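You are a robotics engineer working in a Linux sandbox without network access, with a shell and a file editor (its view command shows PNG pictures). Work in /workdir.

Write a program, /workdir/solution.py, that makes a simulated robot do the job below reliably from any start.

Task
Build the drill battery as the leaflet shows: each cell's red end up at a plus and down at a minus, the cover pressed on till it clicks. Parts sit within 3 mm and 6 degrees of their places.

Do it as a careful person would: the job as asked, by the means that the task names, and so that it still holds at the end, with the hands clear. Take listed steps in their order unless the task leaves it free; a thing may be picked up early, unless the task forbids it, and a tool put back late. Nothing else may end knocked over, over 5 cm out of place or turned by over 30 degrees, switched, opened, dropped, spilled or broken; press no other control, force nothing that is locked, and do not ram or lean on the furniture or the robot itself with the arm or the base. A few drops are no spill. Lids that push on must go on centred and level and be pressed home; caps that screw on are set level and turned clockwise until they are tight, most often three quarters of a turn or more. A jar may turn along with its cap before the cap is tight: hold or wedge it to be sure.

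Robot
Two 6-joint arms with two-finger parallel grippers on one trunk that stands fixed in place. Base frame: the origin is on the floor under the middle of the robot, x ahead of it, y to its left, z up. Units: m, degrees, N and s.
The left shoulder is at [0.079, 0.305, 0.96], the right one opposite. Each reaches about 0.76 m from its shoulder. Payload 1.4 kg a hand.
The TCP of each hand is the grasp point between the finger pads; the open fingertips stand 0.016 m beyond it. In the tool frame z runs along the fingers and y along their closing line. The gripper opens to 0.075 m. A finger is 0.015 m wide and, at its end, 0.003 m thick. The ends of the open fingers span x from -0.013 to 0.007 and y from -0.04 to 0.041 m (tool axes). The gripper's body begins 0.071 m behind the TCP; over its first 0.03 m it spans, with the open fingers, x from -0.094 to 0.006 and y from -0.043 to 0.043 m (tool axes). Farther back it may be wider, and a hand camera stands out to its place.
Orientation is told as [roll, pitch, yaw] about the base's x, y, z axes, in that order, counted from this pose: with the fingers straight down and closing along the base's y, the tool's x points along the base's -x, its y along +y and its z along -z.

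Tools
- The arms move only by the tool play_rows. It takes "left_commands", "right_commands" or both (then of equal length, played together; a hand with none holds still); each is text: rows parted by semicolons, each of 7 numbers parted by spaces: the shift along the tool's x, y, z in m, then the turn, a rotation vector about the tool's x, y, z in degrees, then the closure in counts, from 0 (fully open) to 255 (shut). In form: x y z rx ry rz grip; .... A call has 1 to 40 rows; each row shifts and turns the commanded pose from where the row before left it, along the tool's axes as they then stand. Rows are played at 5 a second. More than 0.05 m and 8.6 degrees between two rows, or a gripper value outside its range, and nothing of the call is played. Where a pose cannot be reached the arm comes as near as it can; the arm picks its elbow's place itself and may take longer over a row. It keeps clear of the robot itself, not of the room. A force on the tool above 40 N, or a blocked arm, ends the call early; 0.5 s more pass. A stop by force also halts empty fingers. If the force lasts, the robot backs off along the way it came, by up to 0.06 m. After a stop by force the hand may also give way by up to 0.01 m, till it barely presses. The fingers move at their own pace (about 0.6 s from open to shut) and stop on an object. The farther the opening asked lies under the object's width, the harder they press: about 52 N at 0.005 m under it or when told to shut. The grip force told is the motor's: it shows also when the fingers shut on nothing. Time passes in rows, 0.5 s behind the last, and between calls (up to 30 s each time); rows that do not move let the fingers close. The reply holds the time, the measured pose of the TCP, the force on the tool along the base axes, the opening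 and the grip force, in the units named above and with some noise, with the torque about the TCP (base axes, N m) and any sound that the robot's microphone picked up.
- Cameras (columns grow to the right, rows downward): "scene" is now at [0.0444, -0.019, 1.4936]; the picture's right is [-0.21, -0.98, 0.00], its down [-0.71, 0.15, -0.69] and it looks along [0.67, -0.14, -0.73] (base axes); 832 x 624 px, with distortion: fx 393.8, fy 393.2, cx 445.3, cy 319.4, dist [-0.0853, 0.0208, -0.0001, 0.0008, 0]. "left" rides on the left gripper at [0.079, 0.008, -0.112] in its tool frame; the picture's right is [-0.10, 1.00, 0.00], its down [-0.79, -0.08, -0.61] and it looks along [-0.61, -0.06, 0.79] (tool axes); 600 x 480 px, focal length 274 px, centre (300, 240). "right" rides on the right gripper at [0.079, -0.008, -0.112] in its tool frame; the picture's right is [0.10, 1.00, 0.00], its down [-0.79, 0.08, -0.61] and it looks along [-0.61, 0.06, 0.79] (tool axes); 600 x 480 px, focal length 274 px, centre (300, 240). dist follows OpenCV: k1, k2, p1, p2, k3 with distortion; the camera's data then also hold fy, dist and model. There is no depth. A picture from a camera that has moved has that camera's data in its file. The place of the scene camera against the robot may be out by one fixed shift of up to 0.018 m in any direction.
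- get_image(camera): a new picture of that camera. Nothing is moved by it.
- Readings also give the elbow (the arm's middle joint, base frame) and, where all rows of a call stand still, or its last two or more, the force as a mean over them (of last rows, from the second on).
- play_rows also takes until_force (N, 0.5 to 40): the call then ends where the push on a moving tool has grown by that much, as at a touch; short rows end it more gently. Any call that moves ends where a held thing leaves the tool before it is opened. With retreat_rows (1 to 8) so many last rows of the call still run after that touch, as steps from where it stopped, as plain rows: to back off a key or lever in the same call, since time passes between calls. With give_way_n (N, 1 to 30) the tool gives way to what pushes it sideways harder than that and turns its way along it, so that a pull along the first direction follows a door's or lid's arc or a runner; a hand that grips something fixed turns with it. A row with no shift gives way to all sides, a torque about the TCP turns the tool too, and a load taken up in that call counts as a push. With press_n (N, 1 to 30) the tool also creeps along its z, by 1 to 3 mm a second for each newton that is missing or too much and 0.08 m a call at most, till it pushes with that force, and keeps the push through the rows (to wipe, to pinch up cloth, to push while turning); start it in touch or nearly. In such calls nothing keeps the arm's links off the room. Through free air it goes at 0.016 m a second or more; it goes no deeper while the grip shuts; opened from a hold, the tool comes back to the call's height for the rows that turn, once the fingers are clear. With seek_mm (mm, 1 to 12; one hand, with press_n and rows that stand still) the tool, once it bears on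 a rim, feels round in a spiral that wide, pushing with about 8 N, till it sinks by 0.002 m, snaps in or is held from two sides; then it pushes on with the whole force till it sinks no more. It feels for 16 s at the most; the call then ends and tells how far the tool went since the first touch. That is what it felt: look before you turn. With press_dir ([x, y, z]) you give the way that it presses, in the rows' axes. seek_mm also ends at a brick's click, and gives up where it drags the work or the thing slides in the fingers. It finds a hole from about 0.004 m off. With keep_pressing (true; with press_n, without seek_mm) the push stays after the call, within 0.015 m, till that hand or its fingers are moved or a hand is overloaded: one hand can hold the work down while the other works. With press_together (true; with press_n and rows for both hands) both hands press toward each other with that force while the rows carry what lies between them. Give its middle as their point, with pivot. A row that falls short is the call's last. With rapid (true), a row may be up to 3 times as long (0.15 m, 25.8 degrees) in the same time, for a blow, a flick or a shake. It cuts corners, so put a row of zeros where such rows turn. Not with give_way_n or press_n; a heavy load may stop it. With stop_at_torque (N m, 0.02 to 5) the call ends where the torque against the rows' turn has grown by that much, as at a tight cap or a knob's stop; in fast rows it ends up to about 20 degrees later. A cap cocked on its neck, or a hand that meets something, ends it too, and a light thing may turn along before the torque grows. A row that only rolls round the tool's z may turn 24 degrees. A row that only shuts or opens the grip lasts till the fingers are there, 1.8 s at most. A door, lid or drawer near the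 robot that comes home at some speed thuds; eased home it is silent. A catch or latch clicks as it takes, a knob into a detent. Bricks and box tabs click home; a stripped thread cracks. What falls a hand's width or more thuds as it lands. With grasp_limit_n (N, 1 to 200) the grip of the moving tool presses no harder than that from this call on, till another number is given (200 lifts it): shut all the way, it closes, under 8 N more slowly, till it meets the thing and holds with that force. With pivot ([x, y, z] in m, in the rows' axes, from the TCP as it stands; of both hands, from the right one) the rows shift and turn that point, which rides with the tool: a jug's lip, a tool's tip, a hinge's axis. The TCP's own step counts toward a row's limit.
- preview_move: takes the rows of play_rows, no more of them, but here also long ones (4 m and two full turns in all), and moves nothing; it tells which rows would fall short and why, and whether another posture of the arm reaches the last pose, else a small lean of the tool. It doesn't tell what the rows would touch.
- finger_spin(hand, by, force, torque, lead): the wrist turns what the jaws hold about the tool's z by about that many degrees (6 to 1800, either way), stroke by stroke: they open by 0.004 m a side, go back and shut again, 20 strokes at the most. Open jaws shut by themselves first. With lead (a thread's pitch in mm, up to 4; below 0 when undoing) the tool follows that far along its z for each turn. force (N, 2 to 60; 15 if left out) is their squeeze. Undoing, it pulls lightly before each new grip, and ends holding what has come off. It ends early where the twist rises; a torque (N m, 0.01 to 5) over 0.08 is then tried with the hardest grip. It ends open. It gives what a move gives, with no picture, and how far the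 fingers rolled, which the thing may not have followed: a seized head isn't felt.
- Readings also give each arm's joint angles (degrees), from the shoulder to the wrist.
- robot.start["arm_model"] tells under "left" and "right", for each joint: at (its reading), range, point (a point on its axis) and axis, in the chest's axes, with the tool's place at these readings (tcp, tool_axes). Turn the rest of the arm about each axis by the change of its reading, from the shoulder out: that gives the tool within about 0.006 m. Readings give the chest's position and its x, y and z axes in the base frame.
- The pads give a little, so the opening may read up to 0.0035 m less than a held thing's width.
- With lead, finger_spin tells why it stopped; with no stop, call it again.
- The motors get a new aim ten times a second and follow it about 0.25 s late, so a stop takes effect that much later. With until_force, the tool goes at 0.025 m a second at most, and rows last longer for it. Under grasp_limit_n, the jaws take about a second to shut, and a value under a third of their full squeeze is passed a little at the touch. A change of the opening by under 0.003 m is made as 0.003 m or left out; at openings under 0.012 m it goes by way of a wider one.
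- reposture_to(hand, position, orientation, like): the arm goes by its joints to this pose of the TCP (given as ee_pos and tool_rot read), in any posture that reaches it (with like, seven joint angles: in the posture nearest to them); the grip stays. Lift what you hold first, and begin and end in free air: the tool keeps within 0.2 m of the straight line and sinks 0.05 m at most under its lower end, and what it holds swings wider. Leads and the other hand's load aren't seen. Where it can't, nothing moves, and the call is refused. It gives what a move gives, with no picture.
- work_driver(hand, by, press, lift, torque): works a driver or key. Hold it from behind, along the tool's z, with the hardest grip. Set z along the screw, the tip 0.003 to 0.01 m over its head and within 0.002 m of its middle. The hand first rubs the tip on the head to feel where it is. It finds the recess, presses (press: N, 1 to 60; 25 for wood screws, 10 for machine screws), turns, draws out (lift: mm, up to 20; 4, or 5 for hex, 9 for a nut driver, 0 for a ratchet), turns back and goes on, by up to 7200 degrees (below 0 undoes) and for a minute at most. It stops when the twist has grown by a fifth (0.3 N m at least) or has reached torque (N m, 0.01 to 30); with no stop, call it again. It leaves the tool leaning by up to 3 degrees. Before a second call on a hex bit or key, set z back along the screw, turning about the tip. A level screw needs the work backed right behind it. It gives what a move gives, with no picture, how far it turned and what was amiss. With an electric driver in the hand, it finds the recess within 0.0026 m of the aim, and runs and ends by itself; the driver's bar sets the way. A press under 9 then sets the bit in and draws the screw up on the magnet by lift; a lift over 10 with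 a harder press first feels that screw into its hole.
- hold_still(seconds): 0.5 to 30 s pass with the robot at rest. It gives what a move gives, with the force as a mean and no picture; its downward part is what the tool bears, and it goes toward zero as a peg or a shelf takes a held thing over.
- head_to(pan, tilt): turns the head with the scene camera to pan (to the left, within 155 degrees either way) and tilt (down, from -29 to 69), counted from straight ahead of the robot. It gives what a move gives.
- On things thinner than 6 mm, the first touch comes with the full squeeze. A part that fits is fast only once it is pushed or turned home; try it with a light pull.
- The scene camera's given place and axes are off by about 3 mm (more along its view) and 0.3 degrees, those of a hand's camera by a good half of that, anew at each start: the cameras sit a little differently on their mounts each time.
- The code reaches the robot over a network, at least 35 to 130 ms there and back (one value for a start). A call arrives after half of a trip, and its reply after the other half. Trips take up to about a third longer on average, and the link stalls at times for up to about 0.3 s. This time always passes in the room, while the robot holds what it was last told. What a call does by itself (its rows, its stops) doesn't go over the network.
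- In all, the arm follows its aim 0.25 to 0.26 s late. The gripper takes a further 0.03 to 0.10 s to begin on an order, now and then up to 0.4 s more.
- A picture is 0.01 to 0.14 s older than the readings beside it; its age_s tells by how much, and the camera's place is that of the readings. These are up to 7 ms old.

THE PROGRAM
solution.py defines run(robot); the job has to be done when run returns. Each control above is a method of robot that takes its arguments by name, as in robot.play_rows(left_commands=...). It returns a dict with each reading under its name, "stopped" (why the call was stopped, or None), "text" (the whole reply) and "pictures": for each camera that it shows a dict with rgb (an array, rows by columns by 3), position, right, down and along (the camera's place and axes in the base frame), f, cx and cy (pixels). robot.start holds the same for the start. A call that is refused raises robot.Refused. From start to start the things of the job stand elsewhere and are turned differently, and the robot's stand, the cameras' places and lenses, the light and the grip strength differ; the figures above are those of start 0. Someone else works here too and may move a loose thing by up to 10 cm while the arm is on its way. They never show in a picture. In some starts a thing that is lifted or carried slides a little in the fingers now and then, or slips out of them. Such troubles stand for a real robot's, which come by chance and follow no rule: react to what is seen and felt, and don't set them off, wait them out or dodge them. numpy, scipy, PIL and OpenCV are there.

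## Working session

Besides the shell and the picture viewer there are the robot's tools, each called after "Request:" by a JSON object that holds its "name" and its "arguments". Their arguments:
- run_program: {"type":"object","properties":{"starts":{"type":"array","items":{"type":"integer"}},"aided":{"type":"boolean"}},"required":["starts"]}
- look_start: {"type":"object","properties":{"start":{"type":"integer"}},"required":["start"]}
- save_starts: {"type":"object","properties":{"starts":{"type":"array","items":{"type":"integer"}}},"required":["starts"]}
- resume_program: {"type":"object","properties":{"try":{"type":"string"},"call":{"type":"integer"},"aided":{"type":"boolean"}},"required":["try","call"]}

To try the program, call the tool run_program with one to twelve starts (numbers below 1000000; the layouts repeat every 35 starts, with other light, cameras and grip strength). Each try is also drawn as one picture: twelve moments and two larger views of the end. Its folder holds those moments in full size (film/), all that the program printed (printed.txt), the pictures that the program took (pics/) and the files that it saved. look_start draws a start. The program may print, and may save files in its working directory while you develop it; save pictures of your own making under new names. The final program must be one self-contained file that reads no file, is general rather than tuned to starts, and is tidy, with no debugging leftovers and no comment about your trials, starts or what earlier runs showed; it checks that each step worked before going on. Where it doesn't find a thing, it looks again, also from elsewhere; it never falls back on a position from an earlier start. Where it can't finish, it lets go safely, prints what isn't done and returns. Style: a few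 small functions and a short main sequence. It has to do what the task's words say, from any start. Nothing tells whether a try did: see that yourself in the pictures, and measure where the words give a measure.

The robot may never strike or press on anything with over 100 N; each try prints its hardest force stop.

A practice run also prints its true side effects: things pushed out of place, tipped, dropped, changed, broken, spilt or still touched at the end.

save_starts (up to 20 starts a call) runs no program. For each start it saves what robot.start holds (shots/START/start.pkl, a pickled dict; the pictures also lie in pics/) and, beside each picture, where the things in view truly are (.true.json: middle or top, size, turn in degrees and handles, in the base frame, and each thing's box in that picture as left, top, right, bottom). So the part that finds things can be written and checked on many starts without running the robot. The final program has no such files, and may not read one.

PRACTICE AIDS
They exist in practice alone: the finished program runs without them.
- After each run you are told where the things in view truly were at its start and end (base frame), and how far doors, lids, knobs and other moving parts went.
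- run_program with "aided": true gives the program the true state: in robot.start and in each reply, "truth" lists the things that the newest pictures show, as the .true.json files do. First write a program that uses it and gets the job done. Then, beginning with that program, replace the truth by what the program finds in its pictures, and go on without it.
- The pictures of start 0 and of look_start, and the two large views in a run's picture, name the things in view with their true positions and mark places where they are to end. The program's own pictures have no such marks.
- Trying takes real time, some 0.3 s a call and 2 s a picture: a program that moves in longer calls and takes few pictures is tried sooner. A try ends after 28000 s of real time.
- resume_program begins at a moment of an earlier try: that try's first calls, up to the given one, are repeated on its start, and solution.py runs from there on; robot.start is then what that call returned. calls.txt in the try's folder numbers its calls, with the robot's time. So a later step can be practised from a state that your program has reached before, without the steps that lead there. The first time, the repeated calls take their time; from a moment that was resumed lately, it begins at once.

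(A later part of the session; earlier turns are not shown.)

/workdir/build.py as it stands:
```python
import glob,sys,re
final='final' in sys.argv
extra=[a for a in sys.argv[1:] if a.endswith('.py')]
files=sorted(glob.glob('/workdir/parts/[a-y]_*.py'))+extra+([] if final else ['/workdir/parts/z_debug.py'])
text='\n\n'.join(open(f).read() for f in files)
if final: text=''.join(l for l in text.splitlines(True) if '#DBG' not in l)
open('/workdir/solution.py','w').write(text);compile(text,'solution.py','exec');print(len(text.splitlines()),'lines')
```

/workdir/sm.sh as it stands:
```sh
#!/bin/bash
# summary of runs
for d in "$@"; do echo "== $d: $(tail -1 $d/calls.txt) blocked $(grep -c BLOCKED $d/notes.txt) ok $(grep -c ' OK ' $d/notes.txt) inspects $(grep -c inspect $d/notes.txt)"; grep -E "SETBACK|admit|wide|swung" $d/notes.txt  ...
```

```bash
cd /workdir && cat parts/c_vision.py parts/e_survey.py
```

```text
# ---------------------------------------------------------------- fitting shapes to pictures

Edges = namedtuple("Edges", "points tangents change")
Fit = namedtuple("Fit", "pose score")
GAMMA = 2.2


def ranked(fits):
    return sorted(fits, key=lambda fit: -fit.score)


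def camera_pose(picture):
    return pose(picture["position"], Rotation.from_matrix(np.c_[picture["right"], picture["down"], picture["along"]]))


class View:
    """An undistorted picture, its camera's pose, and a mask of the pixels that show the room."""

    def __init__(self, picture):
        self.pose = camera_pose(picture)
        self.focal = np.array([picture["f"], picture.get("fy", picture["f"])])
        self.centre = np.array([picture["cx"], picture["cy"]]) - 0.5
        lens = np.vstack([np.c_[np.diag(self.focal), self.centre], [0, 0, 1]])
        rgb = np.ascontiguousarray(picture["rgb"])
        self.rgb = cv2.undistort(rgb, lens, np.array(picture.get("dist", np.zeros(5)))).astype(np.float32)
        self.free = np.pad(np.ones(np.array(rgb.shape[:2]) - 8, np.uint8), 4)

    def pixels(self, points):
        return points[..., :2] / np.maximum(points[..., 2:], 1e-3) * self.focal + self.centre

    def rays(self, uv):
        return unit(np.concatenate([(uv - self.centre) / self.focal, np.ones_like(uv[..., :1])], -1))

    def without(self, T, clouds):
        """The same view, with the hull of each cloud of points (at pose T in the base frame) masked out."""
        view = copy(self)
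        view.free = self.free.copy()
        for points in clouds:
            hull = cv2.convexHull(np.rint(self.pixels(carry(inv(self.pose) @ T, points))).astype(np.int32))
            cv2.fillConvexPoly(view.free, hull, 0)
            cv2.polylines(view.free, [hull], True, 0, 5)
        return view

    def on_level(self, uv, z):
        """The point at height z that shows at a pixel."""
        ray = self.pose[:3, :3] @ self.rays(np.asarray(uv, float))
        return self.pose[:3, 3] + ray * (z - self.pose[2, 3]) / min(ray[2], -0.01)


def lookup(image, uv):
    u, v = np.moveaxis(np.rint(uv).astype(int), -1, 0)
    return image[v.clip(0, image.shape[0] - 1), u.clip(0, image.shape[1] - 1)]


def cast(solids, rays):
    """Distance to, and shaded colour of, the first solid on each ray from the origin."""
    depth, colour = np.full(len(rays), np.inf), np.tile(np.array(WOOD, float), (len(rays), 1))
    for solid in solids:
        eye, way = inv(solid.frame)[:3, 3], rays @ solid.frame[:3, :3] + 1e-12
        a, b = (-solid.half - eye) / way, (solid.half - eye) / way
        near, far = np.minimum(a, b), np.maximum(a, b)
        if solid.round:
            flat = (way[:, :2] ** 2).sum(1)
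            middle = -way[:, :2] @ eye[:2] / flat
            square = middle ** 2 - (eye[:2] @ eye[:2] - solid.half[0] ** 2) / flat
            chord = np.sqrt(np.abs(square)) * np.sign(square)
            near[:, :2], far[:, :2] = (middle - chord)[:, None], (middle + chord)[:, None]
        t = near.max(1)
        hit = (t < far.min(1)) & (t > 0) & (t < depth)
        depth[hit] = t[hit]
        colour[hit] = np.outer(np.where((near[hit, 2] == t[hit]) | solid.round, 1, 0.6), solid.colour)
    return depth, colour


def outline(solid, eye, gap):
    """Points along a solid's edges as seen from eye, and the edges' directions there."""
    def line(a, b):
        count = int(norm(b - a) / gap + 0.37)
        return a + np.outer((np.arange(count) + 0.5) / max(count, 1), b - a), np.tile(unit(b - a), (count, 1))

    half, thick = solid.half, solid.half[2] > 2e-4
    if solid.round:
        angles = np.linspace(0, 2 * np.pi, int(2 * np.pi * half[0] / gap) + 2, endpoint=False)
        ring = np.c_[np.cos(angles), np.sin(angles), 0 * angles]
        parts = [(half * (ring + [0, 0, end]), np.cross([0, 0, 1], ring)) for end in ((1, -1) if thick else (0,))]
        x, y, _ = carry(inv(solid.frame), [eye])[0]
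        for a in np.arctan2(y, x) + np.array([1, -1]) * np.arccos(half[0] / max(np.hypot(x, y), half[0])):
            parts.append(line(half * [np.cos(a), np.sin(a), -1], half * [np.cos(a), np.sin(a), 1]))
    else:
        ends = [(np.roll([-1, u, v], k), np.roll([1, u, v], k)) for k, u, v in product(range(3), (1, -1), (1, -1))]
        parts = [line(half * a, half * b) for a, b in ends if thick or a[2] > 0]
    points, tangents = (np.vstack(column) for column in zip(*parts))
    return carry(solid.frame, points), tangents @ solid.frame[:3, :3].T


def project(view, T, points, tangents):
    """The pixels of edge points, and the edges' normals in the picture."""
    uv = view.pixels(carry(T, points))
    along = unit(view.pixels(carry(T, points + 1e-4 * tangents)) - uv)
    return uv, np.c_[-along[:, 1], along[:, 0]]


def visible_edges(view, shape, T, others, gap):
    """The shape's edge points that show at pose T (camera frame), with the change of colour across each."""
    points, tangents = (np.vstack(column) for column in zip(*[outline(s, inv(T)[:3, 3], gap) for s in shape]))
    uv, normal = project(view, T, points, tangents)
    seen, solids = carry(T, points), placed(shape, T) + list(others)
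    i = np.flatnonzero((lookup(view.free, uv) > 0) & (seen[:, 2] > 0.02))
    i = i[cast(solids, unit(seen[i]))[0] > norm(seen[i], axis=1) - 4e-4]
    across = uv[i] + np.array([-1.8, -0.3, 0.3, 1.8])[:, None, None] * normal[i]
    colour = cast(solids, view.rays(across).reshape(-1, 3))[1].reshape(4, -1, 3)
    steps = np.diff(np.log(colour + 20), axis=0)
    keep = (np.abs(steps[::2]).max((0, 2)) < 0.5) & (colour.min((0, 2)) > 0) & (norm(steps[1], axis=1) > 0.4)
    change = steps[1][keep]
    hue = change - change.mean(1, keepdims=True)
    return Edges(points[i[keep]], tangents[i[keep]], np.where(norm(hue, axis=1, keepdims=True) > 0.5, hue, change))


def find_edges(view, edges, T, reach):
    """For each edge point, where along its normal the picture's edge lies, and how plain it is."""
    uv, normal = project(view, T, edges.points, edges.tangents)
    steps = np.arange(-reach - 2, reach + 2.01, 0.5)
    grid, along = uv[:, None] + steps[:, None] * normal[:, None], (normal[:, ::-1] * [1, -1])[:, None]
    rgb = np.mean([cv2.remap(view.rgb, np.float32(grid + k * along), None, cv2.INTER_CUBIC)
                   for k in (-1.2, 0, 1.2)], 0).clip(0)
    profile = np.einsum("nsc,nc->ns", np.log(rgb + 20), unit(edges.change))
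    rise, rows = profile[:, 6:-2] - profile[:, 2:-6], np.arange(len(uv))
    best = np.argmax(np.minimum(rise, 0.6) * (1 - 0.5 * (steps[4:-4] / reach) ** 2) + 0.05 * rise, 1)
    light = 1000 * (rgb / 255) ** GAMMA
    light -= light.mean(2, keepdims=True) * (np.abs(edges.change.sum(1)) < 1e-6)[:, None, None]
    for _ in range(3):
        window = light[rows[:, None], best[:, None] + np.arange(9)]
        gain = np.einsum("nsc,nc->ns", np.diff(window, axis=1), unit(window[:, 7] - window[:, 1]))
        gain = np.maximum(gain - 0.25 * gain.max(1, keepdims=True), 0) + 1e-6
        exact = best + gain @ (np.arange(8) - 3.5) / gain.sum(1)
        best = np.rint(exact).astype(int).clip(0, rise.shape[1] - 1)
    plain = (rise[rows, best] / np.clip(0.5 * norm(edges.change, axis=1), 0.3, 0.5)).clip(0, 1)
    return uv + (exact / 2 - reach)[:, None] * normal, normal, plain


def refine(view, shape, T, prior, slack, others=(), gap=0.002, reaches=(6, 4, 3, 2, 2)):
    """Pulls pose T (camera frame) onto the picture's edges; the score is the share of edges found."""
    stiffness = 1 / np.array(slack) ** 2
    for k, reach in enumerate(reaches):
        if k % 2 == 0:
            edges = visible_edges(view, shape, T, others, gap)
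        if len(edges.points) < 12:
            return Fit(T, 0.0)
        goal, normal, plain = find_edges(view, edges, T, reach)
        for scale in (reach / 2, reach / 3, reach / 5):
            trials = np.array([T] + [T @ untwist(1e-5 * step) for step in np.eye(6)])
            misses = ((goal - view.pixels(carry(trials, edges.points))) * normal).sum(-1)
            slopes, weight = (misses[0] - misses[1:]) / 1e-5, plain ** 2 / (1 + (misses[0] / scale) ** 2) ** 2
            pull = slopes @ (weight * misses[0]) + stiffness * twist(inv(T) @ prior)
            T = T @ untwist(np.linalg.solve(slopes * weight @ slopes.T + np.diag(stiffness), pull))
    return Fit(T, float(np.mean(plain * np.exp(-(misses[0] / 0.9) ** 2))))


def tones(rgb):
    """Logarithmic colours, in which hue counts for more than brightness."""
    logs = cv2.GaussianBlur(np.log((np.float32(rgb) + 20) / 100), (0, 0), 0.7)
    return logs - 0.5 * logs.mean(2, keepdims=True)


def correlation(picture, free, drawing, drawn):
    """How like a drawing is to each part of a picture, where the masks free and drawn are both set."""
    def total(a, b):
        return cv2.matchTemplate(np.float32(a), np.float32(b), cv2.TM_CCORR)

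    a, b, count = picture * free[..., None], drawing * drawn[..., None], total(free, drawn) + 1e-3
    sums = np.array([[total(a[..., c], drawn), total(free, b[..., c])] for c in range(3)]) / np.sqrt(count.clip(1))
    squares = np.array([total((a * a).sum(2), drawn), total(free, (b * b).sum(2))]) - (sums ** 2).sum(0)
    common = total(a, b) - sums.prod(1).sum(0)
    return common * np.sqrt(count.clip(0) / (drawn.sum() + 1) / squares.clip(0.01).prod(0))


def match(view, shape, guesses, span, step):
    """Draws the shape at each guess (camera frame) and slides that over the picture by up to span pixels."""
    reach, points, fits = int(span / step) + 1, corners(shape), []
    rgb, free = (cv2.resize(a, None, fx=1 / step, fy=1 / step, interpolation=cv2.INTER_AREA) for a in (view.rgb, view.free))
    picture, free = np.pad(tones(rgb), [[reach] * 2, [reach] * 2, [0, 0]]), np.pad(free, reach)
    for T in guesses:
        uv = view.pixels(carry(T, points)) / step
        (left, top), (right, bottom) = np.clip([uv.min(0) - 2, uv.max(0) + 3], 0, rgb.shape[1::-1]).astype(int)
        if min(right - left, bottom - top) < 5:
            continue
        grid = (np.dstack(np.meshgrid(np.arange(left, right), np.arange(top, bottom))) + 0.5) * step - 0.5
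        depth, colour = cast(placed(shape, T), view.rays(grid.reshape(-1, 2)))
        colour[colour.max(1) == 0] = WOOD
        drawn = cv2.dilate(np.uint8(depth < np.inf).reshape(grid.shape[:2]), np.ones((5, 5)))
        window = np.s_[top:bottom + 2 * reach, left:right + 2 * reach]
        scores = correlation(picture[window], free[window], tones(colour.reshape(*drawn.shape, 3)), drawn)
        _, score, _, where = cv2.minMaxLoc(scores)
        old, new = view.rays(grid.mean((0, 1)) + np.array([[reach, reach], where]) * step - reach * step)
        fits.append(Fit(untwist(np.r_[0, 0, 0, np.cross(old, new)]) @ T, score))
    if not fits:
        raise Setback("a part is out of sight")
    return ranked(fits)


def likeness(view, shape, T, points):
    """How well the shape at T (camera frame) explains the picture round the given points of it."""
    uv = view.pixels(carry(T, points))
    grid = np.dstack(np.meshgrid(*[np.arange(low, high) for low, high in zip(uv.min(0), uv.max(0))]))
    drawing = cast(placed(shape, T), view.rays(grid.reshape(-1, 2)))[1].reshape(*grid.shape[:2], 3)
    free = lookup(view.free, grid)
    return correlation(tones(lookup(view.rgb, grid)), free, tones(drawing), free)[0, 0]
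# ---------------------------------------------------------------- finding things

ATTITUDES = (CENTRE @ turn("z", 137.5 * np.arange(100))
             @ turn("y", np.degrees(np.arccos(np.linspace(0.99, -0.99, 100)))) @ inv(CENTRE))
TUMBLED = (0.02, 0.02, 0.02, 0.3, 0.3, 0.001)


class Thing:
    """Something on the bench, with the parts fitted to it.

    charted is its pose as the head saw it, for as long as it has not been touched.
    """

    def __init__(self, kind, where=None, charted=None):
        self.kind, self.pose, self.charted, self.parts = kind, where, charted, []

    def hull(self, T):
        return placed(self.kind.hull + [solid for kind, seat in self.parts for solid in placed(kind.hull, seat)], T)

    def shape(self):
        return self.kind.shape + [solid for kind, seat in self.parts for solid in placed(kind.shape, seat)]

    def middle(self):
        return (self.pose @ CENTRE)[:3, 3]

    def turn_to(self, kind):
        """A cell of one kind is one of the other kind that stands on its head."""
        if kind is not self.kind:
            self.kind, self.pose = kind, self.pose @ FLIP


def grounded(view, T, z):
    """Slides a pose in the camera's frame along its ray to height z, and sets it level."""
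    return shift(*view.on_level(view.pixels(T[:3, 3]), z)) @ turn("z", yaw_of(view.pose @ T))


def spot(view, shape, z, places, yaws, span, step):
    """Finds one thing that stands at height z, within span pixels of one of the places."""
    def search(poses, span, step):
        return match(view, shape, inv(view.pose) @ np.array(poses), span, step)

    rough = search([shift(x, y, z) @ turn("z", yaw) for x, y in places for yaw in yaws], span, step)
    closer = [grounded(view, fit.pose, z) @ turn("z", yaw) for fit in rough[:5] for yaw in (-6, -3, 0, 3, 6)]
    if np.ptp(yaws) > 180:
        closer += [T @ turn("z", 180) for T in closer]
    best = search(closer, 3 * step, step // 2)[0]
    return Fit(grounded(view, best.pose, z), best.score)


def colour_balance(view):
    """How red and how green each pixel is, against the picture's usual colour."""
    logs = cv2.GaussianBlur(np.log(view.rgb + 20), (0, 0), 0.8)
    red, green, blue = np.moveaxis(logs - np.median(logs[view.free > 0], axis=0), 2, 0)
    return red - np.maximum(green, blue), green - np.maximum(red, blue)


def green_blots(view, least_area):
    _, _, stats, middles = cv2.connectedComponentsWithStats(np.uint8(colour_balance(view)[1] > 0.16) * view.free)
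    return middles[1:][stats[1:, cv2.CC_STAT_AREA] > least_area]


def spot_cells(view, mat):
    """Takes each green blot near the mat for a standing cell, and tells by its top which way up it is."""
    redness, cells = cv2.dilate(colour_balance(view)[0], np.ones((5, 5))), []
    for uv in green_blots(view, 20):
        x, y, _ = view.on_level(uv, BENCH + 0.026)
        if abs(x - mat.pose[0, 3]) > 0.35 or abs(y - mat.pose[1, 3]) > 0.55:
            continue
        top = view.pixels(carry(inv(view.pose), [(x, y, BENCH + 0.046)]))[0]
        kind, z = PLUS_CELL if lookup(redness, top) > 0.12 else MINUS_CELL, BENCH + 0.002
        fit = match(view, kind.shape + [SOCKET], [inv(view.pose) @ shift(x, y, z)], 4, 1)[0]
        where = shift(*grounded(view, fit.pose, z)[:3, 3])
        cells.append(Thing(kind, where, where))
    return cells


def chart(view, parts):
    """Finds the given parts in the head's picture; returns those found, the leaflet, the mat and the loose cells."""
    places = product(np.arange(0.45, 0.8, 0.06), (-0.14, 0, 0.14))
    leaflet = Thing(LEAFLET, spot(view, LEAFLET.shape, BENCH, places, [0], 60, 4).pose)
    view = view.without(leaflet.pose @ turn("y", -60), [list(product((0.025, 0.31), (-0.2, 0.2), [0]))])
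    x, y, _ = leaflet.pose[:3, 3]
    places, found = [(x - 0.17, y + side) for side in (-0.3, 0, 0.3)], []
    for part in parts:
        fit = spot(view, part.shape(), BENCH + 0.003 * (part.kind is CASE), places, range(0, 360, 15), 100, 2)
        note("chart", part.kind.name, round(fit.score, 2), mm(fit.pose))  #DBG
        if fit.score > 0.5:
            part.pose = part.charted = fit.pose
            found.append(part)
        if part.kind is CASE and part.pose is not None:
            view = view.without(part.pose, [corners([solid]) for solid in part.hull(np.eye(4))])
    mat = Thing(MAT, spot(view, MAT.shape, BENCH, [(x - 0.125, y)], [0], 50, 2).pose)
    x, y, _ = mat.pose[:3, 3]
    blocks = [Thing(BLOCK, spot(view, BLOCK.shape, BENCH, [(x, y + side)], (-15, 0, 15), 40, 2).pose) for side in (-0.26, 0.26)]
    return found + [leaflet, mat] + blocks + spot_cells(view, mat)


def fit_part(view, shape, prior, rough, sway):
    """The best fit from the prior pose or from the rough one; the part may have tilted by about sway radians."""
    offset = (rough - prior)[:3, 3]
    starts = [prior, rough, shift(*offset) @ prior] if norm(offset) > 0.002 else [rough]
    return ranked(refine(view, shape, T, prior, (0.02, 0.02, 0.02, sway, sway, 0.1)) for T in starts)[0]


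def track_part(view, part):
    """Fits a larger part that was seen a moment ago; most of it may be hidden."""
    shape, prior = part.shape(), inv(view.pose) @ part.pose
    return fit_part(view, shape, prior, match(view, shape, [prior], 15, 3)[0].pose, 0.002)


def find_part(view, part, span):
    """Fits a larger part within span pixels of its last pose, or else farther off."""
    shape, prior = part.shape(), inv(view.pose) @ part.pose
    rough = match(view, shape, prior @ turn("z", np.arange(-6, 7, 3)), span, 3)[0]
    if rough.score < 0.62:
        places = [part.pose[:2, 3] + offset for offset in product((-0.025, 0, 0.025), repeat=2)]
        wide = spot(view, shape, part.pose[2, 3], places, yaw_of(part.pose) + np.arange(-20, 21, 10), 50, 6)
        wide = match(view, shape, [inv(view.pose) @ wide.pose], 8, 3)[0]
        note("wide", rough.score, wide.score, mm(inv(prior) @ wide.pose))  #DBG
        if wide.score > rough.score + 0.05:
            rough, prior = wide, wide.pose
    note("rough %.2f" % rough.score)  #DBG
    return fit_part(view, shape, prior, rough.pose, 0.1) if rough.score > 0.45 else Fit(prior, 0.0)


def fit_cell(view, shape, prior, span, slack, others):
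    starts = [prior, match(view, shape, [prior], span, 2)[0].pose]
    return ranked(refine(view, shape, T, prior, slack, others, 0.001) for T in starts)[0]


def find_cell(view, cell, span, others):
    """Fits a cell as it was thought to stand or lie; or any other way, if that explains the picture much better."""
    shape, prior = cell.kind.shape, inv(view.pose) @ cell.pose
    if upright(cell.pose):
        expected = fit_cell(view, shape + [SOCKET], prior, span, (0.02, 0.02, 0.02, 0.005, 0.005, 0.001), others)
    else:
        expected = fit_cell(view, shape, prior, span, TUMBLED, others)
    if expected.score > 0.55:
        return expected
    free = Fit(prior, 0.0)
    for reach in (span + 16, 12):
        starts = [T for T, _ in match(view, shape, free.pose @ ATTITUDES, reach, 2)[:5]]
        free = ranked([free] + [refine(view, shape, T, T, TUMBLED, others, 0.001, (6, 6, 4, 3, 2, 2)) for T in starts])[0]
    note("free %.2f against %.2f, lean %.0f" % (free.score, expected.score, lean_of(view.pose @ free.pose)))  #DBG
    if free.score < max(expected.score + 0.1, 0.45):
        return expected
    return Fit(free.pose @ turn("z", -yaw_of(inv(prior) @ free.pose)), free.score)


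def find_held_cell(view, cell, prior, give, others):
    """Fits a cell between the fingers. Its distance shows faintly, and may change by give.

    Unless the others hide its foot, it is also tried swung about the pads.
    """
    shape, pads, foot = cell.kind.shape, shift(z=0.038), carry(prior, corners([rod(0, 0, (0, 1), 16)]))
    expected = fit_cell(view, shape, prior, 20, (give, 0.01, 0.01, 0.01, 0.01, 0.001), others)
    if (cast(others, unit(foot))[0] < norm(foot, axis=1)).any():
        return expected
    swings = prior @ pads @ turn("y", np.array([-20, -6, 6, 20])) @ inv(pads)
    swung = ranked(fit_cell(view, shape, T, 8, (0.002, 0.002, 0.01, 0.01, 0.1, 0.001), others) for T in swings)[0]
    if swung.score > max(expected.score + 0.08, 0.35): note("swung %.2f against %.2f" % (swung.score, expected.score))  #DBG
    return swung if swung.score > max(expected.score + 0.08, 0.35) else expected


def plumbed(T):
    """A cell's pose, set plumb about its upper end if it nearly is so."""
    if T[2, 2] < 0:
        return plumbed(T @ FLIP) @ FLIP
    top = T @ shift(z=0.038)
    return level(top, top[2, 3] - 0.038) if upright(T) else T
```

```bash
cd /workdir && cat parts/f_plan.py && python build.py && ls runs | tail -8
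```

```text
# ---------------------------------------------------------------- planning grips and ways

Grip = namedtuple("Grip", "grasps costs width opening")
Plan = namedtuple("Plan", "cost arm grip grasp start goal")
NO_PLAN = Plan(np.inf, None, None, None, None, None)

TILTS = np.r_[-45:55:5, 55:66:2.5]
SPINS = np.arange(0, 360, 15)
LIFT = 0.06
TIPS = shift(z=-0.008)


def grip_at(x, z, heading, width, opening):
    """Tool poses in a part's frame, from above at every tilt, with the fingers' ends on a point of the part."""
    grasps = shift(x / 1000, 0, z / 1000) @ turn("z", heading) @ turn("y", -TILTS) @ DOWN @ TIPS
    return Grip(grasps, ((TILTS - 10) / 35) ** 2 + 0.7 * (width < 0.01), width, opening)


GRIPS = {
    CASE.name: [grip_at(0, 19, heading, 0.060, 0.075) for heading in (0, 180)]
    + [grip_at(x, 45, heading, width, 0.032) for x, width in ((-68, 0.008), (68, 0.005)) for heading in SPINS[::2]],
    BOARD.name: [grip_at(-25, 36, heading, 0.021, 0.044) for heading in (90, 270)],
    COVER.name: [grip_at(-25, 52, heading, 0.032, 0.054) for heading in (90, 270)],
}
STANDING_CELL_GRIPS = [grip_at(0, 38, 0, 0.022, 0.046)]
FALLEN_CELL_GRIPS = STANDING_CELL_GRIPS + [
    Grip(CENTRE @ turn("y", np.arange(0, 360, 10)) @ TIPS, np.ones(36), 0.022, 0.046),
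    Grip(CENTRE @ turn("x", np.array([90, -90])) @ TIPS, np.ones(2), CELL_LENGTH, 0.064)]


def hand_balls(width):
    """Centres (tool frame) and radii of balls that stand for the hand."""
    fingers_ = [a + share * (b - a) for f in fingers(width) for a, b in f[[(0, 4), (1, 5), (2, 9), (3, 10)], :]
                for share in (0, 0.12, 0.3, 0.6, 1)]
    body = list(product((-0.094, -0.042, 0.01), (-0.046 - width / 2, -0.03, 0.03, 0.046 + width / 2), [-0.071]))
    bulk = [(0.079, 0, -0.112), (0.04, 0, -0.125), (-0.044, 0, -0.13), (-0.044, 0, -0.19)]
    return np.vstack([fingers_, body, bulk]), np.r_[np.zeros(len(fingers_) + len(body)), 0.018, 0.02, 0.05, 0.05]


def clearance(tools, width, solids, load=()):
    """The least gap between the hand (with the load's points) and the solids or the bench, for each tool pose.

    Low down, where a cell block may stand, the gap to the bench counts for less; fingertips may just brush it.
    """
    centres, radii = hand_balls(width)
    points = carry(tools, np.vstack([centres, *load]))
    radii = np.pad(radii, (0, points.shape[-2] - len(radii)))
    gaps = points[..., 2] - radii - BENCH
    gaps = np.maximum(gaps - BLOCK_HEIGHT, 0.25 * gaps + 0.0015 * (radii == 0))
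    for solid in solids:
        near = distance(tools[..., :3, 3], solid) < 0.2
        gaps[near] = np.minimum(gaps[near], distance(points[near], solid) - radii)
    return gaps.min(-1)


def strain(arm, tools, slack):
    """How near tool poses bring the joints to their limits; infinite beyond them."""
    q = arm.joints(tools)
    room = np.minimum(q - LOWEST, HIGHEST - q) + slack
    twisted = 0.4 * ((q[..., 4] - 90) / 90) ** 2 + 0.2 * (q[..., 5] / 110) ** 2
    stretched = ((55 - q[..., 2]).clip(0) / 22) ** 2
    shunned = sum(0.7 * np.exp(-(norm(q - posture, axis=-1) / 25) ** 2) for posture in arm.shunned)
    return np.where(room.min(-1) > 0, np.exp(-room / 8).sum(-1) + twisted + stretched + shunned, np.inf)


def stance_cost(arm, tools, rise, width, solids, slack=0):
    """The cost of coming down from rise above each tool pose; slack forgives so many degrees and millimetres."""
    cost = np.maximum(strain(arm, tools, slack), strain(arm, shift(z=rise) @ tools, slack))
    able = np.isfinite(cost)
    if solids and able.any():
        gap = np.min([clearance(shift(z=z) @ tools[able], width, solids) for z in (0, 0.02, rise)], 0) + slack / 1000
        cost[able] += np.where(gap > 0.001, 3 * np.exp(-gap / 0.005), np.inf)
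    return cost


def spun(kind, poses):
    """The poses, and for a cell also each of them turned about its own axis."""
    return (np.reshape(poses, (-1, 1, 4, 4)) @ turn("z", SPINS if kind in CELLS else np.zeros(1))).reshape(-1, 4, 4)


def plan_transfers(arms, kind, start, goals, rise, solids):
    """For each goal, the cheapest arm and grip that take a part there from start."""
    starts, ends = spun(kind, start), spun(kind, goals)
    grips = GRIPS.get(kind.name, STANDING_CELL_GRIPS if upright(start) and upright(goals[0]) else FALLEN_CELL_GRIPS)
    plans = [NO_PLAN] * len(goals)
    for arm, grip in product(arms, grips):
        taking = stance_cost(arm, starts[:, None] @ grip.grasps, LIFT, grip.opening, solids) + grip.costs
        able = np.isfinite(taking.min(0))
        if not able.any():
            continue
        taking, grasps = taking[:, able], grip.grasps[able]
        total = stance_cost(arm, ends[:, None] @ grasps, rise, grip.width + 0.01, solids) + taking.min(0)
        for n, table in enumerate(np.split(total, len(goals))):
            spin, k = np.unravel_index(table.argmin(), table.shape)
            if table[spin, k] < plans[n].cost:
                first, last = starts[taking[:, k].argmin()], ends[n * len(starts) + spin]
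                plans[n] = Plan(table[spin, k], arm, grip, grasps[k], first, last)
    return plans


def costs(plans):
    return np.array([plan.cost for plan in plans])


def plan_relay(arms, cell, goal, rise, stands, solids):
    """The first leg of a cell's best way to the goal.

    That way is straight, or stands the cell on one of the stands first; a fallen one may be laid there before that.
    """
    def legs(start, goals, rise=LIFT):
        return plan_transfers(arms, cell.kind, start, goals, rise, solids)

    plans = legs(cell.pose, [goal], rise) if upright(cell.pose) else [NO_PLAN]
    if plans[0].cost < 3.3 or not len(stands):
        return plans[0]
    onward = costs([legs(stand, [goal], rise)[0] for stand in stands])
    plans += legs(cell.pose, stands)
    rest = np.r_[0.5 * plans[0].cost, onward]
    if not upright(cell.pose):
        stand = stands[onward.argmin()]
        beds = stands[::len(stands) // 5 + 1, None] @ turn("z", SPINS[::2]) @ LYING
        plans += legs(cell.pose, np.vstack(beds))
        rest = np.r_[rest, onward.min() + 0.5 * costs(legs(stand, np.vstack(beds)))]
    return plans[np.argmin(0.5 * costs(plans) + rest)]
1442 lines
016_start9
017_start10
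017_start17
017_start18
017_start3
018_start17
018_start3
019_start3
```

Request:
{"name": "run_program", "arguments": {"starts": [3,10,17,18,9,11], "aided": true}}

```text
start 3: the program ran to its end; ended at 1015 s after 626 calls; force stops 1, the hardest at 40 N; side effects: none; picture: runs/020_start3/film.png
truly, at the start (base frame, m): battery case middle [0.584, -0.016, 0.771], turned 111.0 degrees; battery cell middle [0.483, 0.317, 0.761], turned 49.0 degrees; battery cell middle [0.514, 0.195, 0.765], turned 91.0 degrees; battery cell middle [0.515, 0.14, 0.765], turned 91.0 degrees; battery cell middle [0.742, 0.233, 0.761], turned -146.0 degrees; battery cell middle [0.642, 0.124, 0.761], turned -64.0 degrees; battery cell middle [0.494, -0.282, 0.765], turned 81.0 degrees; battery cell middle [0.388, -0.301, 0.761], turned 80.0 degrees; battery cell middle [0.477, -0.391, 0.765], turned 81.0 degrees; battery cell middle [0.545, -0.346, 0.765], turned 81.0 degrees; link board middle [0.427, 0.064, 0.765], turned 80.0 degrees; battery cover middle [0.42, -0.153, 0.77], turned -95.0 degrees; cell block middle [0.515, -0.341, 0.748], turned -99.0 degrees; small grindstone middle [0.49, 0.675, 0.748], turned -90.0 degrees; hand crank middle [0.59, 0.611, 0.79], turned 90.0 degrees; cell block middle [0.544, 0.196, 0.748], turned -89.0 degrees
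truly, at the end (base frame, m): battery case middle [0.537, -0.115, 0.771], turned 51.0 degrees; battery cell middle [0.563, -0.104, 0.768], turned 40.0 degrees; battery cell middle [0.531, -0.142, 0.768], turned 40.0 degrees; battery cell middle [0.547, -0.123, 0.768], turned 150.0 degrees; battery cell middle [0.578, -0.083, 0.768], turned 62.0 degrees; battery cell middle [0.528, -0.107, 0.768], turned 130.0 degrees; battery cell middle [0.512, -0.127, 0.768], turned 130.0 degrees; battery cell middle [0.496, -0.146, 0.768], turned -176.0 degrees; battery cell middle [0.559, -0.067, 0.768], turned 119.0 degrees; battery cell middle [0.542, -0.087, 0.768], turned 131.0 degrees; link board middle [0.538, -0.114, 0.815], turned 51.0 degrees; battery cover middle [0.537, -0.115, 0.796], turned 51.0 degrees; punch box middle [0.33, -0.64, 0.748], turned -4.0 degrees; brown mailer left inner wall middle [0.348, -0.742, 0.741], turned to -0.0 degrees (shut 90.0, open 0.0); brown mailer left wall top middle [0.348, -0.774, 0.741], turned to -0.0 degrees (shut 90.0, open 0.0); cell block middle [0.514, -0.341, 0.748], turned -99.0 degrees
truly, parts that move: brown mailer left front ear turns from 90 (shut) to 0 (open) degrees: -0 at the start, -0 to -0 on the way, -0 at the end; brown mailer left inner wall turns from 90 (shut) to 0 (open) degrees: -0 at the start, -0 to -0 on the way, -0 at the end; brown mailer left wall top turns from 90 (shut) to 0 (open) degrees: -0 at the start, -0 to -0 on the way, -0 at the end

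start 10: the program ran to its end; ended at 604 s after 367 calls; force stops 0; side effects: none; picture: runs/020_start10/film.png
truly, at the start (base frame, m): battery case middle [0.492, 0.082, 0.771], turned 6.0 degrees; battery cell middle [0.438, 0.347, 0.761], turned 163.0 degrees; battery cell middle [0.511, 0.322, 0.765], turned 91.0 degrees; battery cell middle [0.512, 0.267, 0.765], turned 91.0 degrees; battery cell middle [0.635, 0.434, 0.761], turned 1.0 degrees; battery cell middle [0.654, 0.305, 0.761], turned 24.0 degrees; battery cell middle [0.518, -0.15, 0.765], turned 93.0 degrees; battery cell middle [0.485, -0.221, 0.761], turned -119.0 degrees; battery cell middle [0.524, -0.26, 0.765], turned 93.0 degrees; battery cell middle [0.578, -0.147, 0.765], turned 93.0 degrees; battery cell middle [0.648, -0.202, 0.761], turned 88.0 degrees; link board middle [0.421, 0.223, 0.765], turned -86.0 degrees; battery cover middle [0.412, -0.081, 0.77], turned -97.0 degrees; punch box middle [0.33, -0.49, 0.748], turned -4.0 degrees; brown mailer left inner wall middle [0.348, -0.592, 0.741], turned to -0.0 degrees (shut 90.0, open 0.0); brown mailer left wall top middle [0.348, -0.624, 0.741], turned to -0.0 degrees (shut 90.0, open 0.0)
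truly, at the end (base frame, m): battery case middle [0.514, 0.059, 0.771], turned -90.0 degrees; link board middle [0.514, 0.059, 0.815], turned -90.0 degrees; battery cover middle [0.514, 0.059, 0.796], turned -90.0 degrees; punch box middle [0.33, -0.49, 0.748], turned -4.0 degrees; brown mailer left inner wall middle [0.348, -0.592, 0.741], turned to -0.0 degrees (shut 90.0, open 0.0); brown mailer left wall top middle [0.348, -0.624, 0.741], turned to -0.0 degrees (shut 90.0, open 0.0); brown mailer left front ear middle [0.273, -0.669, 0.741], turned to -0.0 degrees (shut 90.0, open 0.0); brown mailer left outer wall middle [0.348, -0.657, 0.741], turned to -0.0 degrees (shut 90.0, open 0.0); brown mailer left back ear middle [0.424, -0.669, 0.741], turned to 0.0 degrees (shut 90.0, open 0.0); brown mailer front wall middle [0.272, -0.765, 0.741], turned to 0.0 degrees (shut 90.0, open 0.0); brown mailer middle [0.348, -0.765, 0.741], turned -90.0 degrees; brown mailer left lid wing middle [0.5, -0.677, 0.741], turned to 0.0 degrees (shut 90.0, open 0.0); cell block middle [0.54, 0.323, 0.748], turned -89.0 degrees; brown mailer back wall middle [0.425, -0.765, 0.741], turned to -0.0 degrees (shut 90.0, open 0.0)
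truly, parts that move: brown mailer left inner wall turns from 90 (shut) to 0 (open) degrees: -0 at the start, -0 to -0 on the way, -0 at the end; brown mailer left wall top turns from 90 (shut) to 0 (open) degrees: -0 at the start, -0 to -0 on the way, -0 at the end; brown mailer left front ear turns from 90 (shut) to 0 (open) degrees: -0 at the start, -0 to -0 on the way, -0 at the end; brown mailer left outer wall turns from 90 (shut) to 0 (open) degrees: -0 at the start, -0 to -0 on the way, -0 at the end; brown mailer left back ear turns from 90 (shut) to 0 (open) degrees: 0 at the start, 0 to 0 on the way, 0 at the end; brown mailer front wall turns from 90 (shut) to 0 (open) degrees: 0 at the start, 0 to 0 on the way, 0 at the end; brown mailer left lid wing turns from 90 (shut) to 0 (open) degrees: 0 at the start, 0 to 0 on the way, 0 at the end; brown mailer back wall turns from 90 (shut) to 0 (open) degrees: -0 at the start, -0 to -0 on the way, -0 at the end

start 17: the program ran to its end; ended at 619 s after 376 calls; force stops 0; side effects: none; picture: runs/020_start17/film.png
truly, at the start (base frame, m): battery case middle [0.537, 0.024, 0.771], turned -164.0 degrees; battery cell middle [0.398, 0.379, 0.761], turned 107.0 degrees; battery cell middle [0.515, 0.285, 0.765], turned 90.0 degrees; battery cell middle [0.515, 0.23, 0.765], turned 90.0 degrees; battery cell middle [0.559, 0.425, 0.761], turned 179.0 degrees; battery cell middle [0.657, 0.389, 0.761], turned 35.0 degrees; battery cell middle [0.519, -0.154, 0.765], turned 90.0 degrees; battery cell middle [0.519, -0.209, 0.765], turned 90.0 degrees; battery cell middle [0.519, -0.264, 0.765], turned 90.0 degrees; battery cell middle [0.579, -0.154, 0.765], turned 90.0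 degrees; battery cell middle [0.778, -0.197, 0.761], turned -113.0 degrees; link board middle [0.421, 0.245, 0.765], turned 77.0 degrees; battery cover middle [0.418, -0.164, 0.77], turned -99.0 degrees; cell block middle [0.549, -0.209, 0.748], turned -90.0 degrees; punch box middle [0.33, -0.54, 0.748], turned -4.0 degrees; cell block middle [0.545, 0.285, 0.748], turned -90.0 degrees
truly, at the end (base frame, m): battery case middle [0.539, 0.096, 0.771], turned -44.0 degrees; link board middle [0.539, 0.095, 0.815], turned -44.0 degrees; battery cover middle [0.539, 0.096, 0.796], turned -44.0 degrees; punch box middle [0.33, -0.54, 0.748], turned -4.0 degrees; brown mailer left inner wall middle [0.348, -0.642, 0.741], turned to -0.0 degrees (shut 90.0, open 0.0); brown mailer left wall top middle [0.348, -0.674, 0.741], turned to -0.0 degrees (shut 90.0, open 0.0); brown mailer left front ear middle [0.273, -0.72, 0.741], turned to -0.0 degrees (shut 90.0, open 0.0); brown mailer left outer wall middle [0.348, -0.707, 0.741], turned to -0.0 degrees (shut 90.0, open 0.0); brown mailer left back ear middle [0.423, -0.72, 0.741], turned to 0.0 degrees (shut 90.0, open 0.0); brown mailer front wall middle [0.271, -0.815, 0.741], turned to 0.0 degrees (shut 90.0, open 0.0); brown mailer middle [0.348, -0.815, 0.741], turned -90.0 degrees
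truly, parts that move: brown mailer left inner wall turns from 90 (shut) to 0 (open) degrees: -0 at the start, -0 to -0 on the way, -0 at the end; brown mailer left wall top turns from 90 (shut) to 0 (open) degrees: -0 at the start, -0 to -0 on the way, -0 at the end; brown mailer left front ear turns from 90 (shut) to 0 (open) degrees: -0 at the start, -0 to -0 on the way, -0 at the end; brown mailer left outer wall turns from 90 (shut) to 0 (open) degrees: -0 at the start, -0 to -0 on the way, -0 at the end; brown mailer left back ear turns from 90 (shut) to 0 (open) degrees: 0 at the start, 0 to 0 on the way, 0 at the end; brown mailer front wall turns from 90 (shut) to 0 (open) degrees: 0 at the start, 0 to 0 on the way, 0 at the end

start 18: the program ran to its end; ended at 1546 s after 695 calls; force stops 0; side effects: none; picture: runs/020_start18/film.png
truly, at the start (base frame, m): battery case middle [0.384, -0.053, 0.771], turned -85.0 degrees; battery cell middle [0.371, 0.359, 0.761], turned 129.0 degrees; battery cell middle [0.341, 0.225, 0.765], turned 82.0 degrees; battery cell middle [0.333, 0.171, 0.765], turned 82.0 degrees; battery cell middle [0.457, 0.35, 0.761], turned -77.0 degrees; battery cell middle [0.486, 0.177, 0.761], turned 93.0 degrees; battery cell middle [0.414, -0.244, 0.765], turned 89.0 degrees; battery cell middle [0.329, -0.288, 0.761], turned -131.0 degrees; battery cell middle [0.412, -0.354, 0.765], turned 89.0 degrees; battery cell middle [0.474, -0.244, 0.765], turned 89.0 degrees; battery cell middle [0.473, -0.299, 0.765], turned 89.0 degrees; link board middle [0.256, 0.268, 0.765], turned 92.0 degrees; battery cover middle [0.271, -0.092, 0.77], turned 111.0 degrees; cell block middle [0.443, -0.299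, 0.748], turned -91.0 degrees; cell block middle [0.371, 0.221, 0.748], turned -98.0 degrees; hand crank middle [0.44, 0.661, 0.79], turned 90.0 degrees
truly, at the end (base frame, m): battery case middle [0.365, 0.045, 0.771], turned 105.0 degrees; battery cell middle [0.364, 0.097, 0.768], turned 58.0 degrees; battery cell middle [0.366, -0.006, 0.768], turned 49.0 degrees; battery cell middle [0.34, 0.09, 0.768], turned 24.0 degrees; battery cell middle [0.377, 0.049, 0.768], turned -63.0 degrees; battery cell middle [0.391, 0.0, 0.768], turned 138.0 degrees; battery cell middle [0.384, 0.024, 0.768], turned 63.0 degrees; battery cell middle [0.347, 0.065, 0.768], turned -24.0 degrees; battery cell middle [0.353, 0.042, 0.768], turned -147.0 degrees; battery cell middle [0.37, 0.072, 0.768], turned 94.0 degrees; battery cell middle [0.36, 0.018, 0.768], turned -165.0 degrees; link board middle [0.286, 0.015, 0.767], turned 113.0 degrees; battery cover middle [0.267, -0.098, 0.77], turned 111.0 degrees; punch box middle [0.18, -0.59, 0.748], turned -4.0 degrees; brown mailer left inner wall middle [0.198, -0.692, 0.741], turned to -0.0 degrees (shut 90.0, open 0.0); hand crank middle [0.44, 0.661, 0.79], turned 90.0 degrees
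truly, parts that move: brown mailer left inner wall turns from 90 (shut) to 0 (open) degrees: -0 at the start, -0 to -0 on the way, -0 at the end; brown mailer left wall top turns from 90 (shut) to 0 (open) degrees: -0 at the start, -0 to -0 on the way, -0 at the end
Stopped because the case is not where it was. Still to be fitted: {'cover': 1}.

start 9: the program ran to its end; ended at 558 s after 356 calls; force stops 0; side effects: none; picture: runs/020_start9/film.png
truly, at the start (base frame, m): battery case middle [0.508, 0.038, 0.771], turned 50.0 degrees; battery cell middle [0.474, 0.33, 0.765], turned 87.0 degrees; battery cell middle [0.472, 0.275, 0.765], turned 87.0 degrees; battery cell middle [0.469, 0.22, 0.765], turned 87.0 degrees; battery cell middle [0.57, 0.303, 0.761], turned -36.0 degrees; battery cell middle [0.625, 0.236, 0.761], turned 25.0 degrees; battery cell middle [0.475, -0.155, 0.765], turned 90.0 degrees; battery cell middle [0.475, -0.21, 0.765], turned 90.0 degrees; battery cell middle [0.475, -0.265, 0.765], turned 90.0 degrees; battery cell middle [0.535, -0.155, 0.765], turned 90.0 degrees; battery cell middle [0.598, -0.238, 0.761], turned -12.0 degrees; link board middle [0.373, 0.295, 0.765], turned 94.0 degrees; battery cover middle [0.362, -0.102, 0.77], turned -90.0 degrees; punch box middle [0.28, -0.54, 0.748], turned -4.0 degrees; brown mailer left inner wall middle [0.298, -0.642, 0.741], turned to -0.0 degrees (shut 90.0, open 0.0); brown mailer left wall top middle [0.298, -0.674, 0.741], turned to -0.0 degrees (shut 90.0, open 0.0)
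truly, at the end (base frame, m): battery case middle [0.491, -0.024, 0.771], turned 2.0 degrees; battery cell middle [0.541, -0.01, 0.768], turned 59.0 degrees; battery cell middle [0.516, -0.01, 0.768], turned -50.0 degrees; battery cell middle [0.49, -0.011, 0.768], turned 74.0 degrees; battery cell middle [0.466, -0.012, 0.768], turned 74.0 degrees; battery cell middle [0.441, -0.013, 0.768], turned 122.0 degrees; link board middle [0.491, -0.024, 0.815], turned 2.0 degrees; battery cover middle [0.491, -0.024, 0.796], turned 2.0 degrees; punch box middle [0.28, -0.54, 0.748], turned -4.0 degrees; brown mailer left inner wall middle [0.298, -0.642, 0.741], turned to -0.0 degrees (shut 90.0, open 0.0); brown mailer left wall top middle [0.298, -0.674, 0.741], turned to -0.0 degrees (shut 90.0, open 0.0); brown mailer left front ear middle [0.223, -0.719, 0.741], turned to -0.0 degrees (shut 90.0, open 0.0); brown mailer left outer wall middle [0.298, -0.707, 0.741], turned to -0.0 degrees (shut 90.0, open 0.0); brown mailer left back ear middle [0.374, -0.719, 0.741], turned to 0.0 degrees (shut 90.0, open 0.0); brown mailer front wall middle [0.222, -0.815, 0.741], turned to 0.0 degrees (shut 90.0, open 0.0); brown mailer left lid wing middle [0.45, -0.727, 0.741], turned to 0.0 degrees (shut 90.0, open 0.0)
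truly, parts that move: brown mailer left inner wall turns from 90 (shut) to 0 (open) degrees: -0 at the start, -0 to -0 on the way, -0 at the end; brown mailer left wall top turns from 90 (shut) to 0 (open) degrees: -0 at the start, -0 to -0 on the way, -0 at the end; brown mailer left front ear turns from 90 (shut) to 0 (open) degrees: -0 at the start, -0 to -0 on the way, -0 at the end; brown mailer left outer wall turns from 90 (shut) to 0 (open) degrees: -0 at the start, -0 to -0 on the way, -0 at the end; brown mailer left back ear turns from 90 (shut) to 0 (open) degrees: 0 at the start, 0 to 0 on the way, 0 at the end; brown mailer front wall turns from 90 (shut) to 0 (open) degrees: 0 at the start, 0 to 0 on the way, 0 at the end; brown mailer left lid wing turns from 90 (shut) to 0 (open) degrees: 0 at the start, 0 to 0 on the way, 0 at the end

start 11: the program ran to its end; ended at 1235 s after 489 calls; force stops 0; side effects: none; picture: runs/020_start11/film.png
truly, at the start (base frame, m): battery case middle [0.573, -0.105, 0.771], turned -177.0 degrees; battery cell middle [0.592, 0.346, 0.761], turned -119.0 degrees; battery cell middle [0.514, 0.225, 0.765], turned 88.0 degrees; battery cell middle [0.513, 0.171, 0.765], turned 88.0 degrees; battery cell middle [0.576, 0.278, 0.765], turned 88.0 degrees; battery cell middle [0.652, 0.175, 0.761], turned 76.0 degrees; battery cell middle [0.529, -0.247, 0.765], turned 77.0 degrees; battery cell middle [0.516, -0.3, 0.765], turned 77.0 degrees; battery cell middle [0.504, -0.354, 0.765], turned 77.0 degrees; battery cell middle [0.587, -0.26, 0.765], turned 77.0 degrees; battery cell middle [0.696, -0.29, 0.761], turned -51.0 degrees; link board middle [0.427, 0.22, 0.765], turned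 -95.0 degrees; battery cover middle [0.406, -0.147, 0.77], turned 99.0 degrees; cell block middle [0.546, -0.307, 0.748], turned -103.0 degrees; cell block middle [0.544, 0.225, 0.748], turned -92.0 degrees; hand crank middle [0.59, 0.661, 0.79], turned 90.0 degrees
truly, at the end (base frame, m): battery case middle [0.541, 0.07, 0.771], turned 130.0 degrees; battery cell middle [0.515, 0.081, 0.768], turned -173.0 degrees; battery cell middle [0.531, 0.062, 0.768], turned 54.0 degrees; battery cell middle [0.499, 0.1, 0.768], turned 4.0 degrees; battery cell middle [0.548, 0.043, 0.768], turned 21.0 degrees; battery cell middle [0.582, 0.04, 0.768], turned -7.0 degrees; battery cell middle [0.534, 0.097, 0.768], turned 80.0 degrees; battery cell middle [0.55, 0.078, 0.768], turned 77.0 degrees; battery cell middle [0.567, 0.059, 0.768], turned 103.0 degrees; battery cell middle [0.563, 0.024, 0.768], turned 61.0 degrees; battery cell middle [0.518, 0.116, 0.768], turned -73.0 degrees; link board middle [0.515, -0.072, 0.759], turned 171.0 degrees; battery cover middle [0.406, -0.147, 0.77], turned 99.0 degrees; punch box middle [0.33, -0.59, 0.748], turned -4.0 degrees; brown mailer left inner wall middle [0.348, -0.692, 0.741], turned to -0.0 degrees (shut 90.0, open 0.0); brown mailer left wall top middle [0.348, -0.724, 0.741], turned to -0.0 degrees (shut 90.0, open 0.0)
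truly, parts that move: brown mailer left inner wall turns from 90 (shut) to 0 (open) degrees: -0 at the start, -0 to -0 on the way, -0 at the end; brown mailer left wall top turns from 90 (shut) to 0 (open) degrees: -0 at the start, -0 to -0 on the way, -0 at the end
Stopped because no link board is found. Still to be fitted: {'link board': 1, 'cover': 1}.
```

```bash
cd /workdir && N=20 ./sm.sh runs/020_*; grep -h -E "felt" runs/020_*/notes.txt | cut -c1-150
```

```text
== runs/020_start10: 367 603.7 s play_rows blocked 0 ok 24 inspects 12
[11 36] wide 0.6197429048785675 0.6986506612222729 [-26.2   3.8   0.    0.   -0.   -1.9]
[155 265] swung 0.55 against 0.35
[258 431] swung 0.59 against 0.39
== runs/020_start11: 489 1235.2 s play_rows blocked 2 ok 19 inspects 11
[332 526] wide 0.5919735685921889 0.5887443098206818 [-0.9  1.3 -0.  -0.2  0.   0.5]
[332 526] SETBACK the link board does not sit in its place
[344 594] wide 0.12370122434116428 0.33893662164702626 [-92.   22.9   0.5  -0.    0.4  32. ]
[347 609] SETBACK no link board is found
[361 667] wide 0.18813568791536286 0.2256277017063965 [-67.4 -19.5   0.3  -0.3   0.2   2.3]
[364 682] SETBACK no link board is found
[378 742] wide 0.1773459287528016 0.2851121981170302 [-79.9 -31.5  -0.1   0.3   0.2 -21.3]
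[381 756] SETBACK no link board is found
[395 816] wide 0.1685605180111459 0.2814943579706723 [-84.9 -34.4  -0.   -0.1   0.  -17.5]
[398 834] SETBACK no link board is found
[412 897] wide 0.15998160529853667 0.28243690199637195 [-92.9 -25.   -0.   -0.1  -0.    5.1]
[415 911] SETBACK no link board is found
[427 959] wide 0.5761218498467473 0.6117283460545945 [ 33.4  -5.4   0.    0.    0.  -16.4]
[427 959] SETBACK the link board is not where it was
[439 1017] wide 0.162367352624936 0.24129614684397072 [-68.3 -21.4   2.6  -0.4   0.7   5.3]
[442 1032] SETBACK no link board is found
[456 1091] wide 0.16923521749378773 0.2292652344424398 [-90.8 -56.   -0.   -0.1  -0.1   2.7]
[459 1106] SETBACK no link board is found
[473 1165] wide 0.1881942969384647 0.2626619423527571 [-72.  -24.4   0.   -0.    0.    7.7]
[476 1179] SETBACK no link board is found
Stopped because no link board is found. Still to be fitted: {'link board': 1, 'cover': 1}.
== runs/020_start17: 376 619.3 s play_rows blocked 1 ok 21 inspects 12
== runs/020_start18: 695 1545.7 s play_rows blocked 3 ok 21 inspects 11
[164 305] SETBACK the fingers missed the cell with its red end up
[204 385] swung 0.48 against 0.39
[249 464] SETBACK the right arm stopped in row 8 (right hand): the held thing left the tool; the commanded pose is now the measured one
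[358 671] SETBACK the cell with its red end down does not go in
[392 736] swung 0.56 against 0.46
[420 786] SETBACK the cell with its red end down does not go in
[471 882] SETBACK the left arm stopped in row 7 (left hand): the held thing left the tool; the commanded pose is now the measured one
[536 1000] wide 0.30008081506970735 0.299040140699728 [-2.3 -0.2  0.  -0.   0.2 -0.1]
[536 1000] SETBACK the case is not where it was
[540 1013] SETBACK the cover cannot be brought to its place in this grip
[561 1065] wide 0.31336309634147613 0.28728264862955305 [ 7.2 -6.3 -0.6  0.4  0.1 -3.5]
[561 1065] SETBACK the case is not where it was
[567 1093] wide 0.32451506686742787 0.30156861052345624 [ 4.3 -5.1 -0.8  0.4  0.6  3.9]
[567 1093] SETBACK the case is not where it was
[592 1169] wide 0.3566495944200955 0.3282724327664742 [10.1 -9.2 -0.3  0.   0.5 -2. ]
[592 1169] SETBACK the case is not where it was
[602 1214] wide 0.3529738567836455 0.31125561264809887 [10.2 -7.  -1.1  0.9 -0.  -2.7]
[602 1214] SETBACK the case is not where it was
[629 1301] wide 0.30982027914744686 0.28713836085481953 [ 3.6 -3.5 -0.7  0.4  0.1 -5.4]
[629 1301] SETBACK the case is not where it was
Stopped because the case is not where it was. Still to be fitted: {'cover': 1}.
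== runs/020_start3: 626 1015.3 s play_rows blocked 1 ok 26 inspects 12
[136 218] swung 0.45 against 0.32
[212 331] SETBACK the right arm stopped in row 6 (right hand): the held thing left the tool; the commanded pose is now the measured one
[317 492] SETBACK the cell with its red end up does not go in
[324 520] swung 0.46 against 0.29
[375 578] SETBACK the left arm stopped in row 3 (left hand): the force on the tool passed its limit at 40 N (the readings are from after the stop); th
[523 853] swung 0.61 against 0.45
== runs/020_start9: 356 558.0 s play_rows blocked 1 ok 21 inspects 12
[52 110] felt 0.0258 IN [-11.9  -4.1   2.2  -0.   -4.5  -0.3] [-1.0, -0.3, 0.2]
[329 524] felt 0.009 IN [-13.2  11.8   4.6   5.3   4.2  -1.3] [-14.4, 3.2, 9.2]
[371 603] felt 0.0394 IN [ 0.8  0.1  0.3  1.4 -0.1 -0.1] [-2.5, 1.8, 1.8]
[358 671] felt 0.0258 STUCK [ 1.6  8.5 26.5  0.3 -2.3 -2.5] [5.1, -1.6, 11.5]
[420 786] felt 0.043 STUCK [  2.6 -18.   40.    5.3  -0.7  13. ] [0.2, -1.5, 9.6]
[454 855] felt 0.043 IN [ -6.3 -10.4  24.4  14.7  -1.5   3.2] [-0.1, 1.0, 0.6]
[317 492] felt 0.0258 STUCK [ 30.9  14.5  22.5   0.8  -5.8 -27.7] [0.8, -2.9, 7.2]
[351 541] felt 0.0394 IN [-0.1  1.1  1.6  0.3 -0.3 -0.2] [-0.4, 0.5, 2.7]
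```

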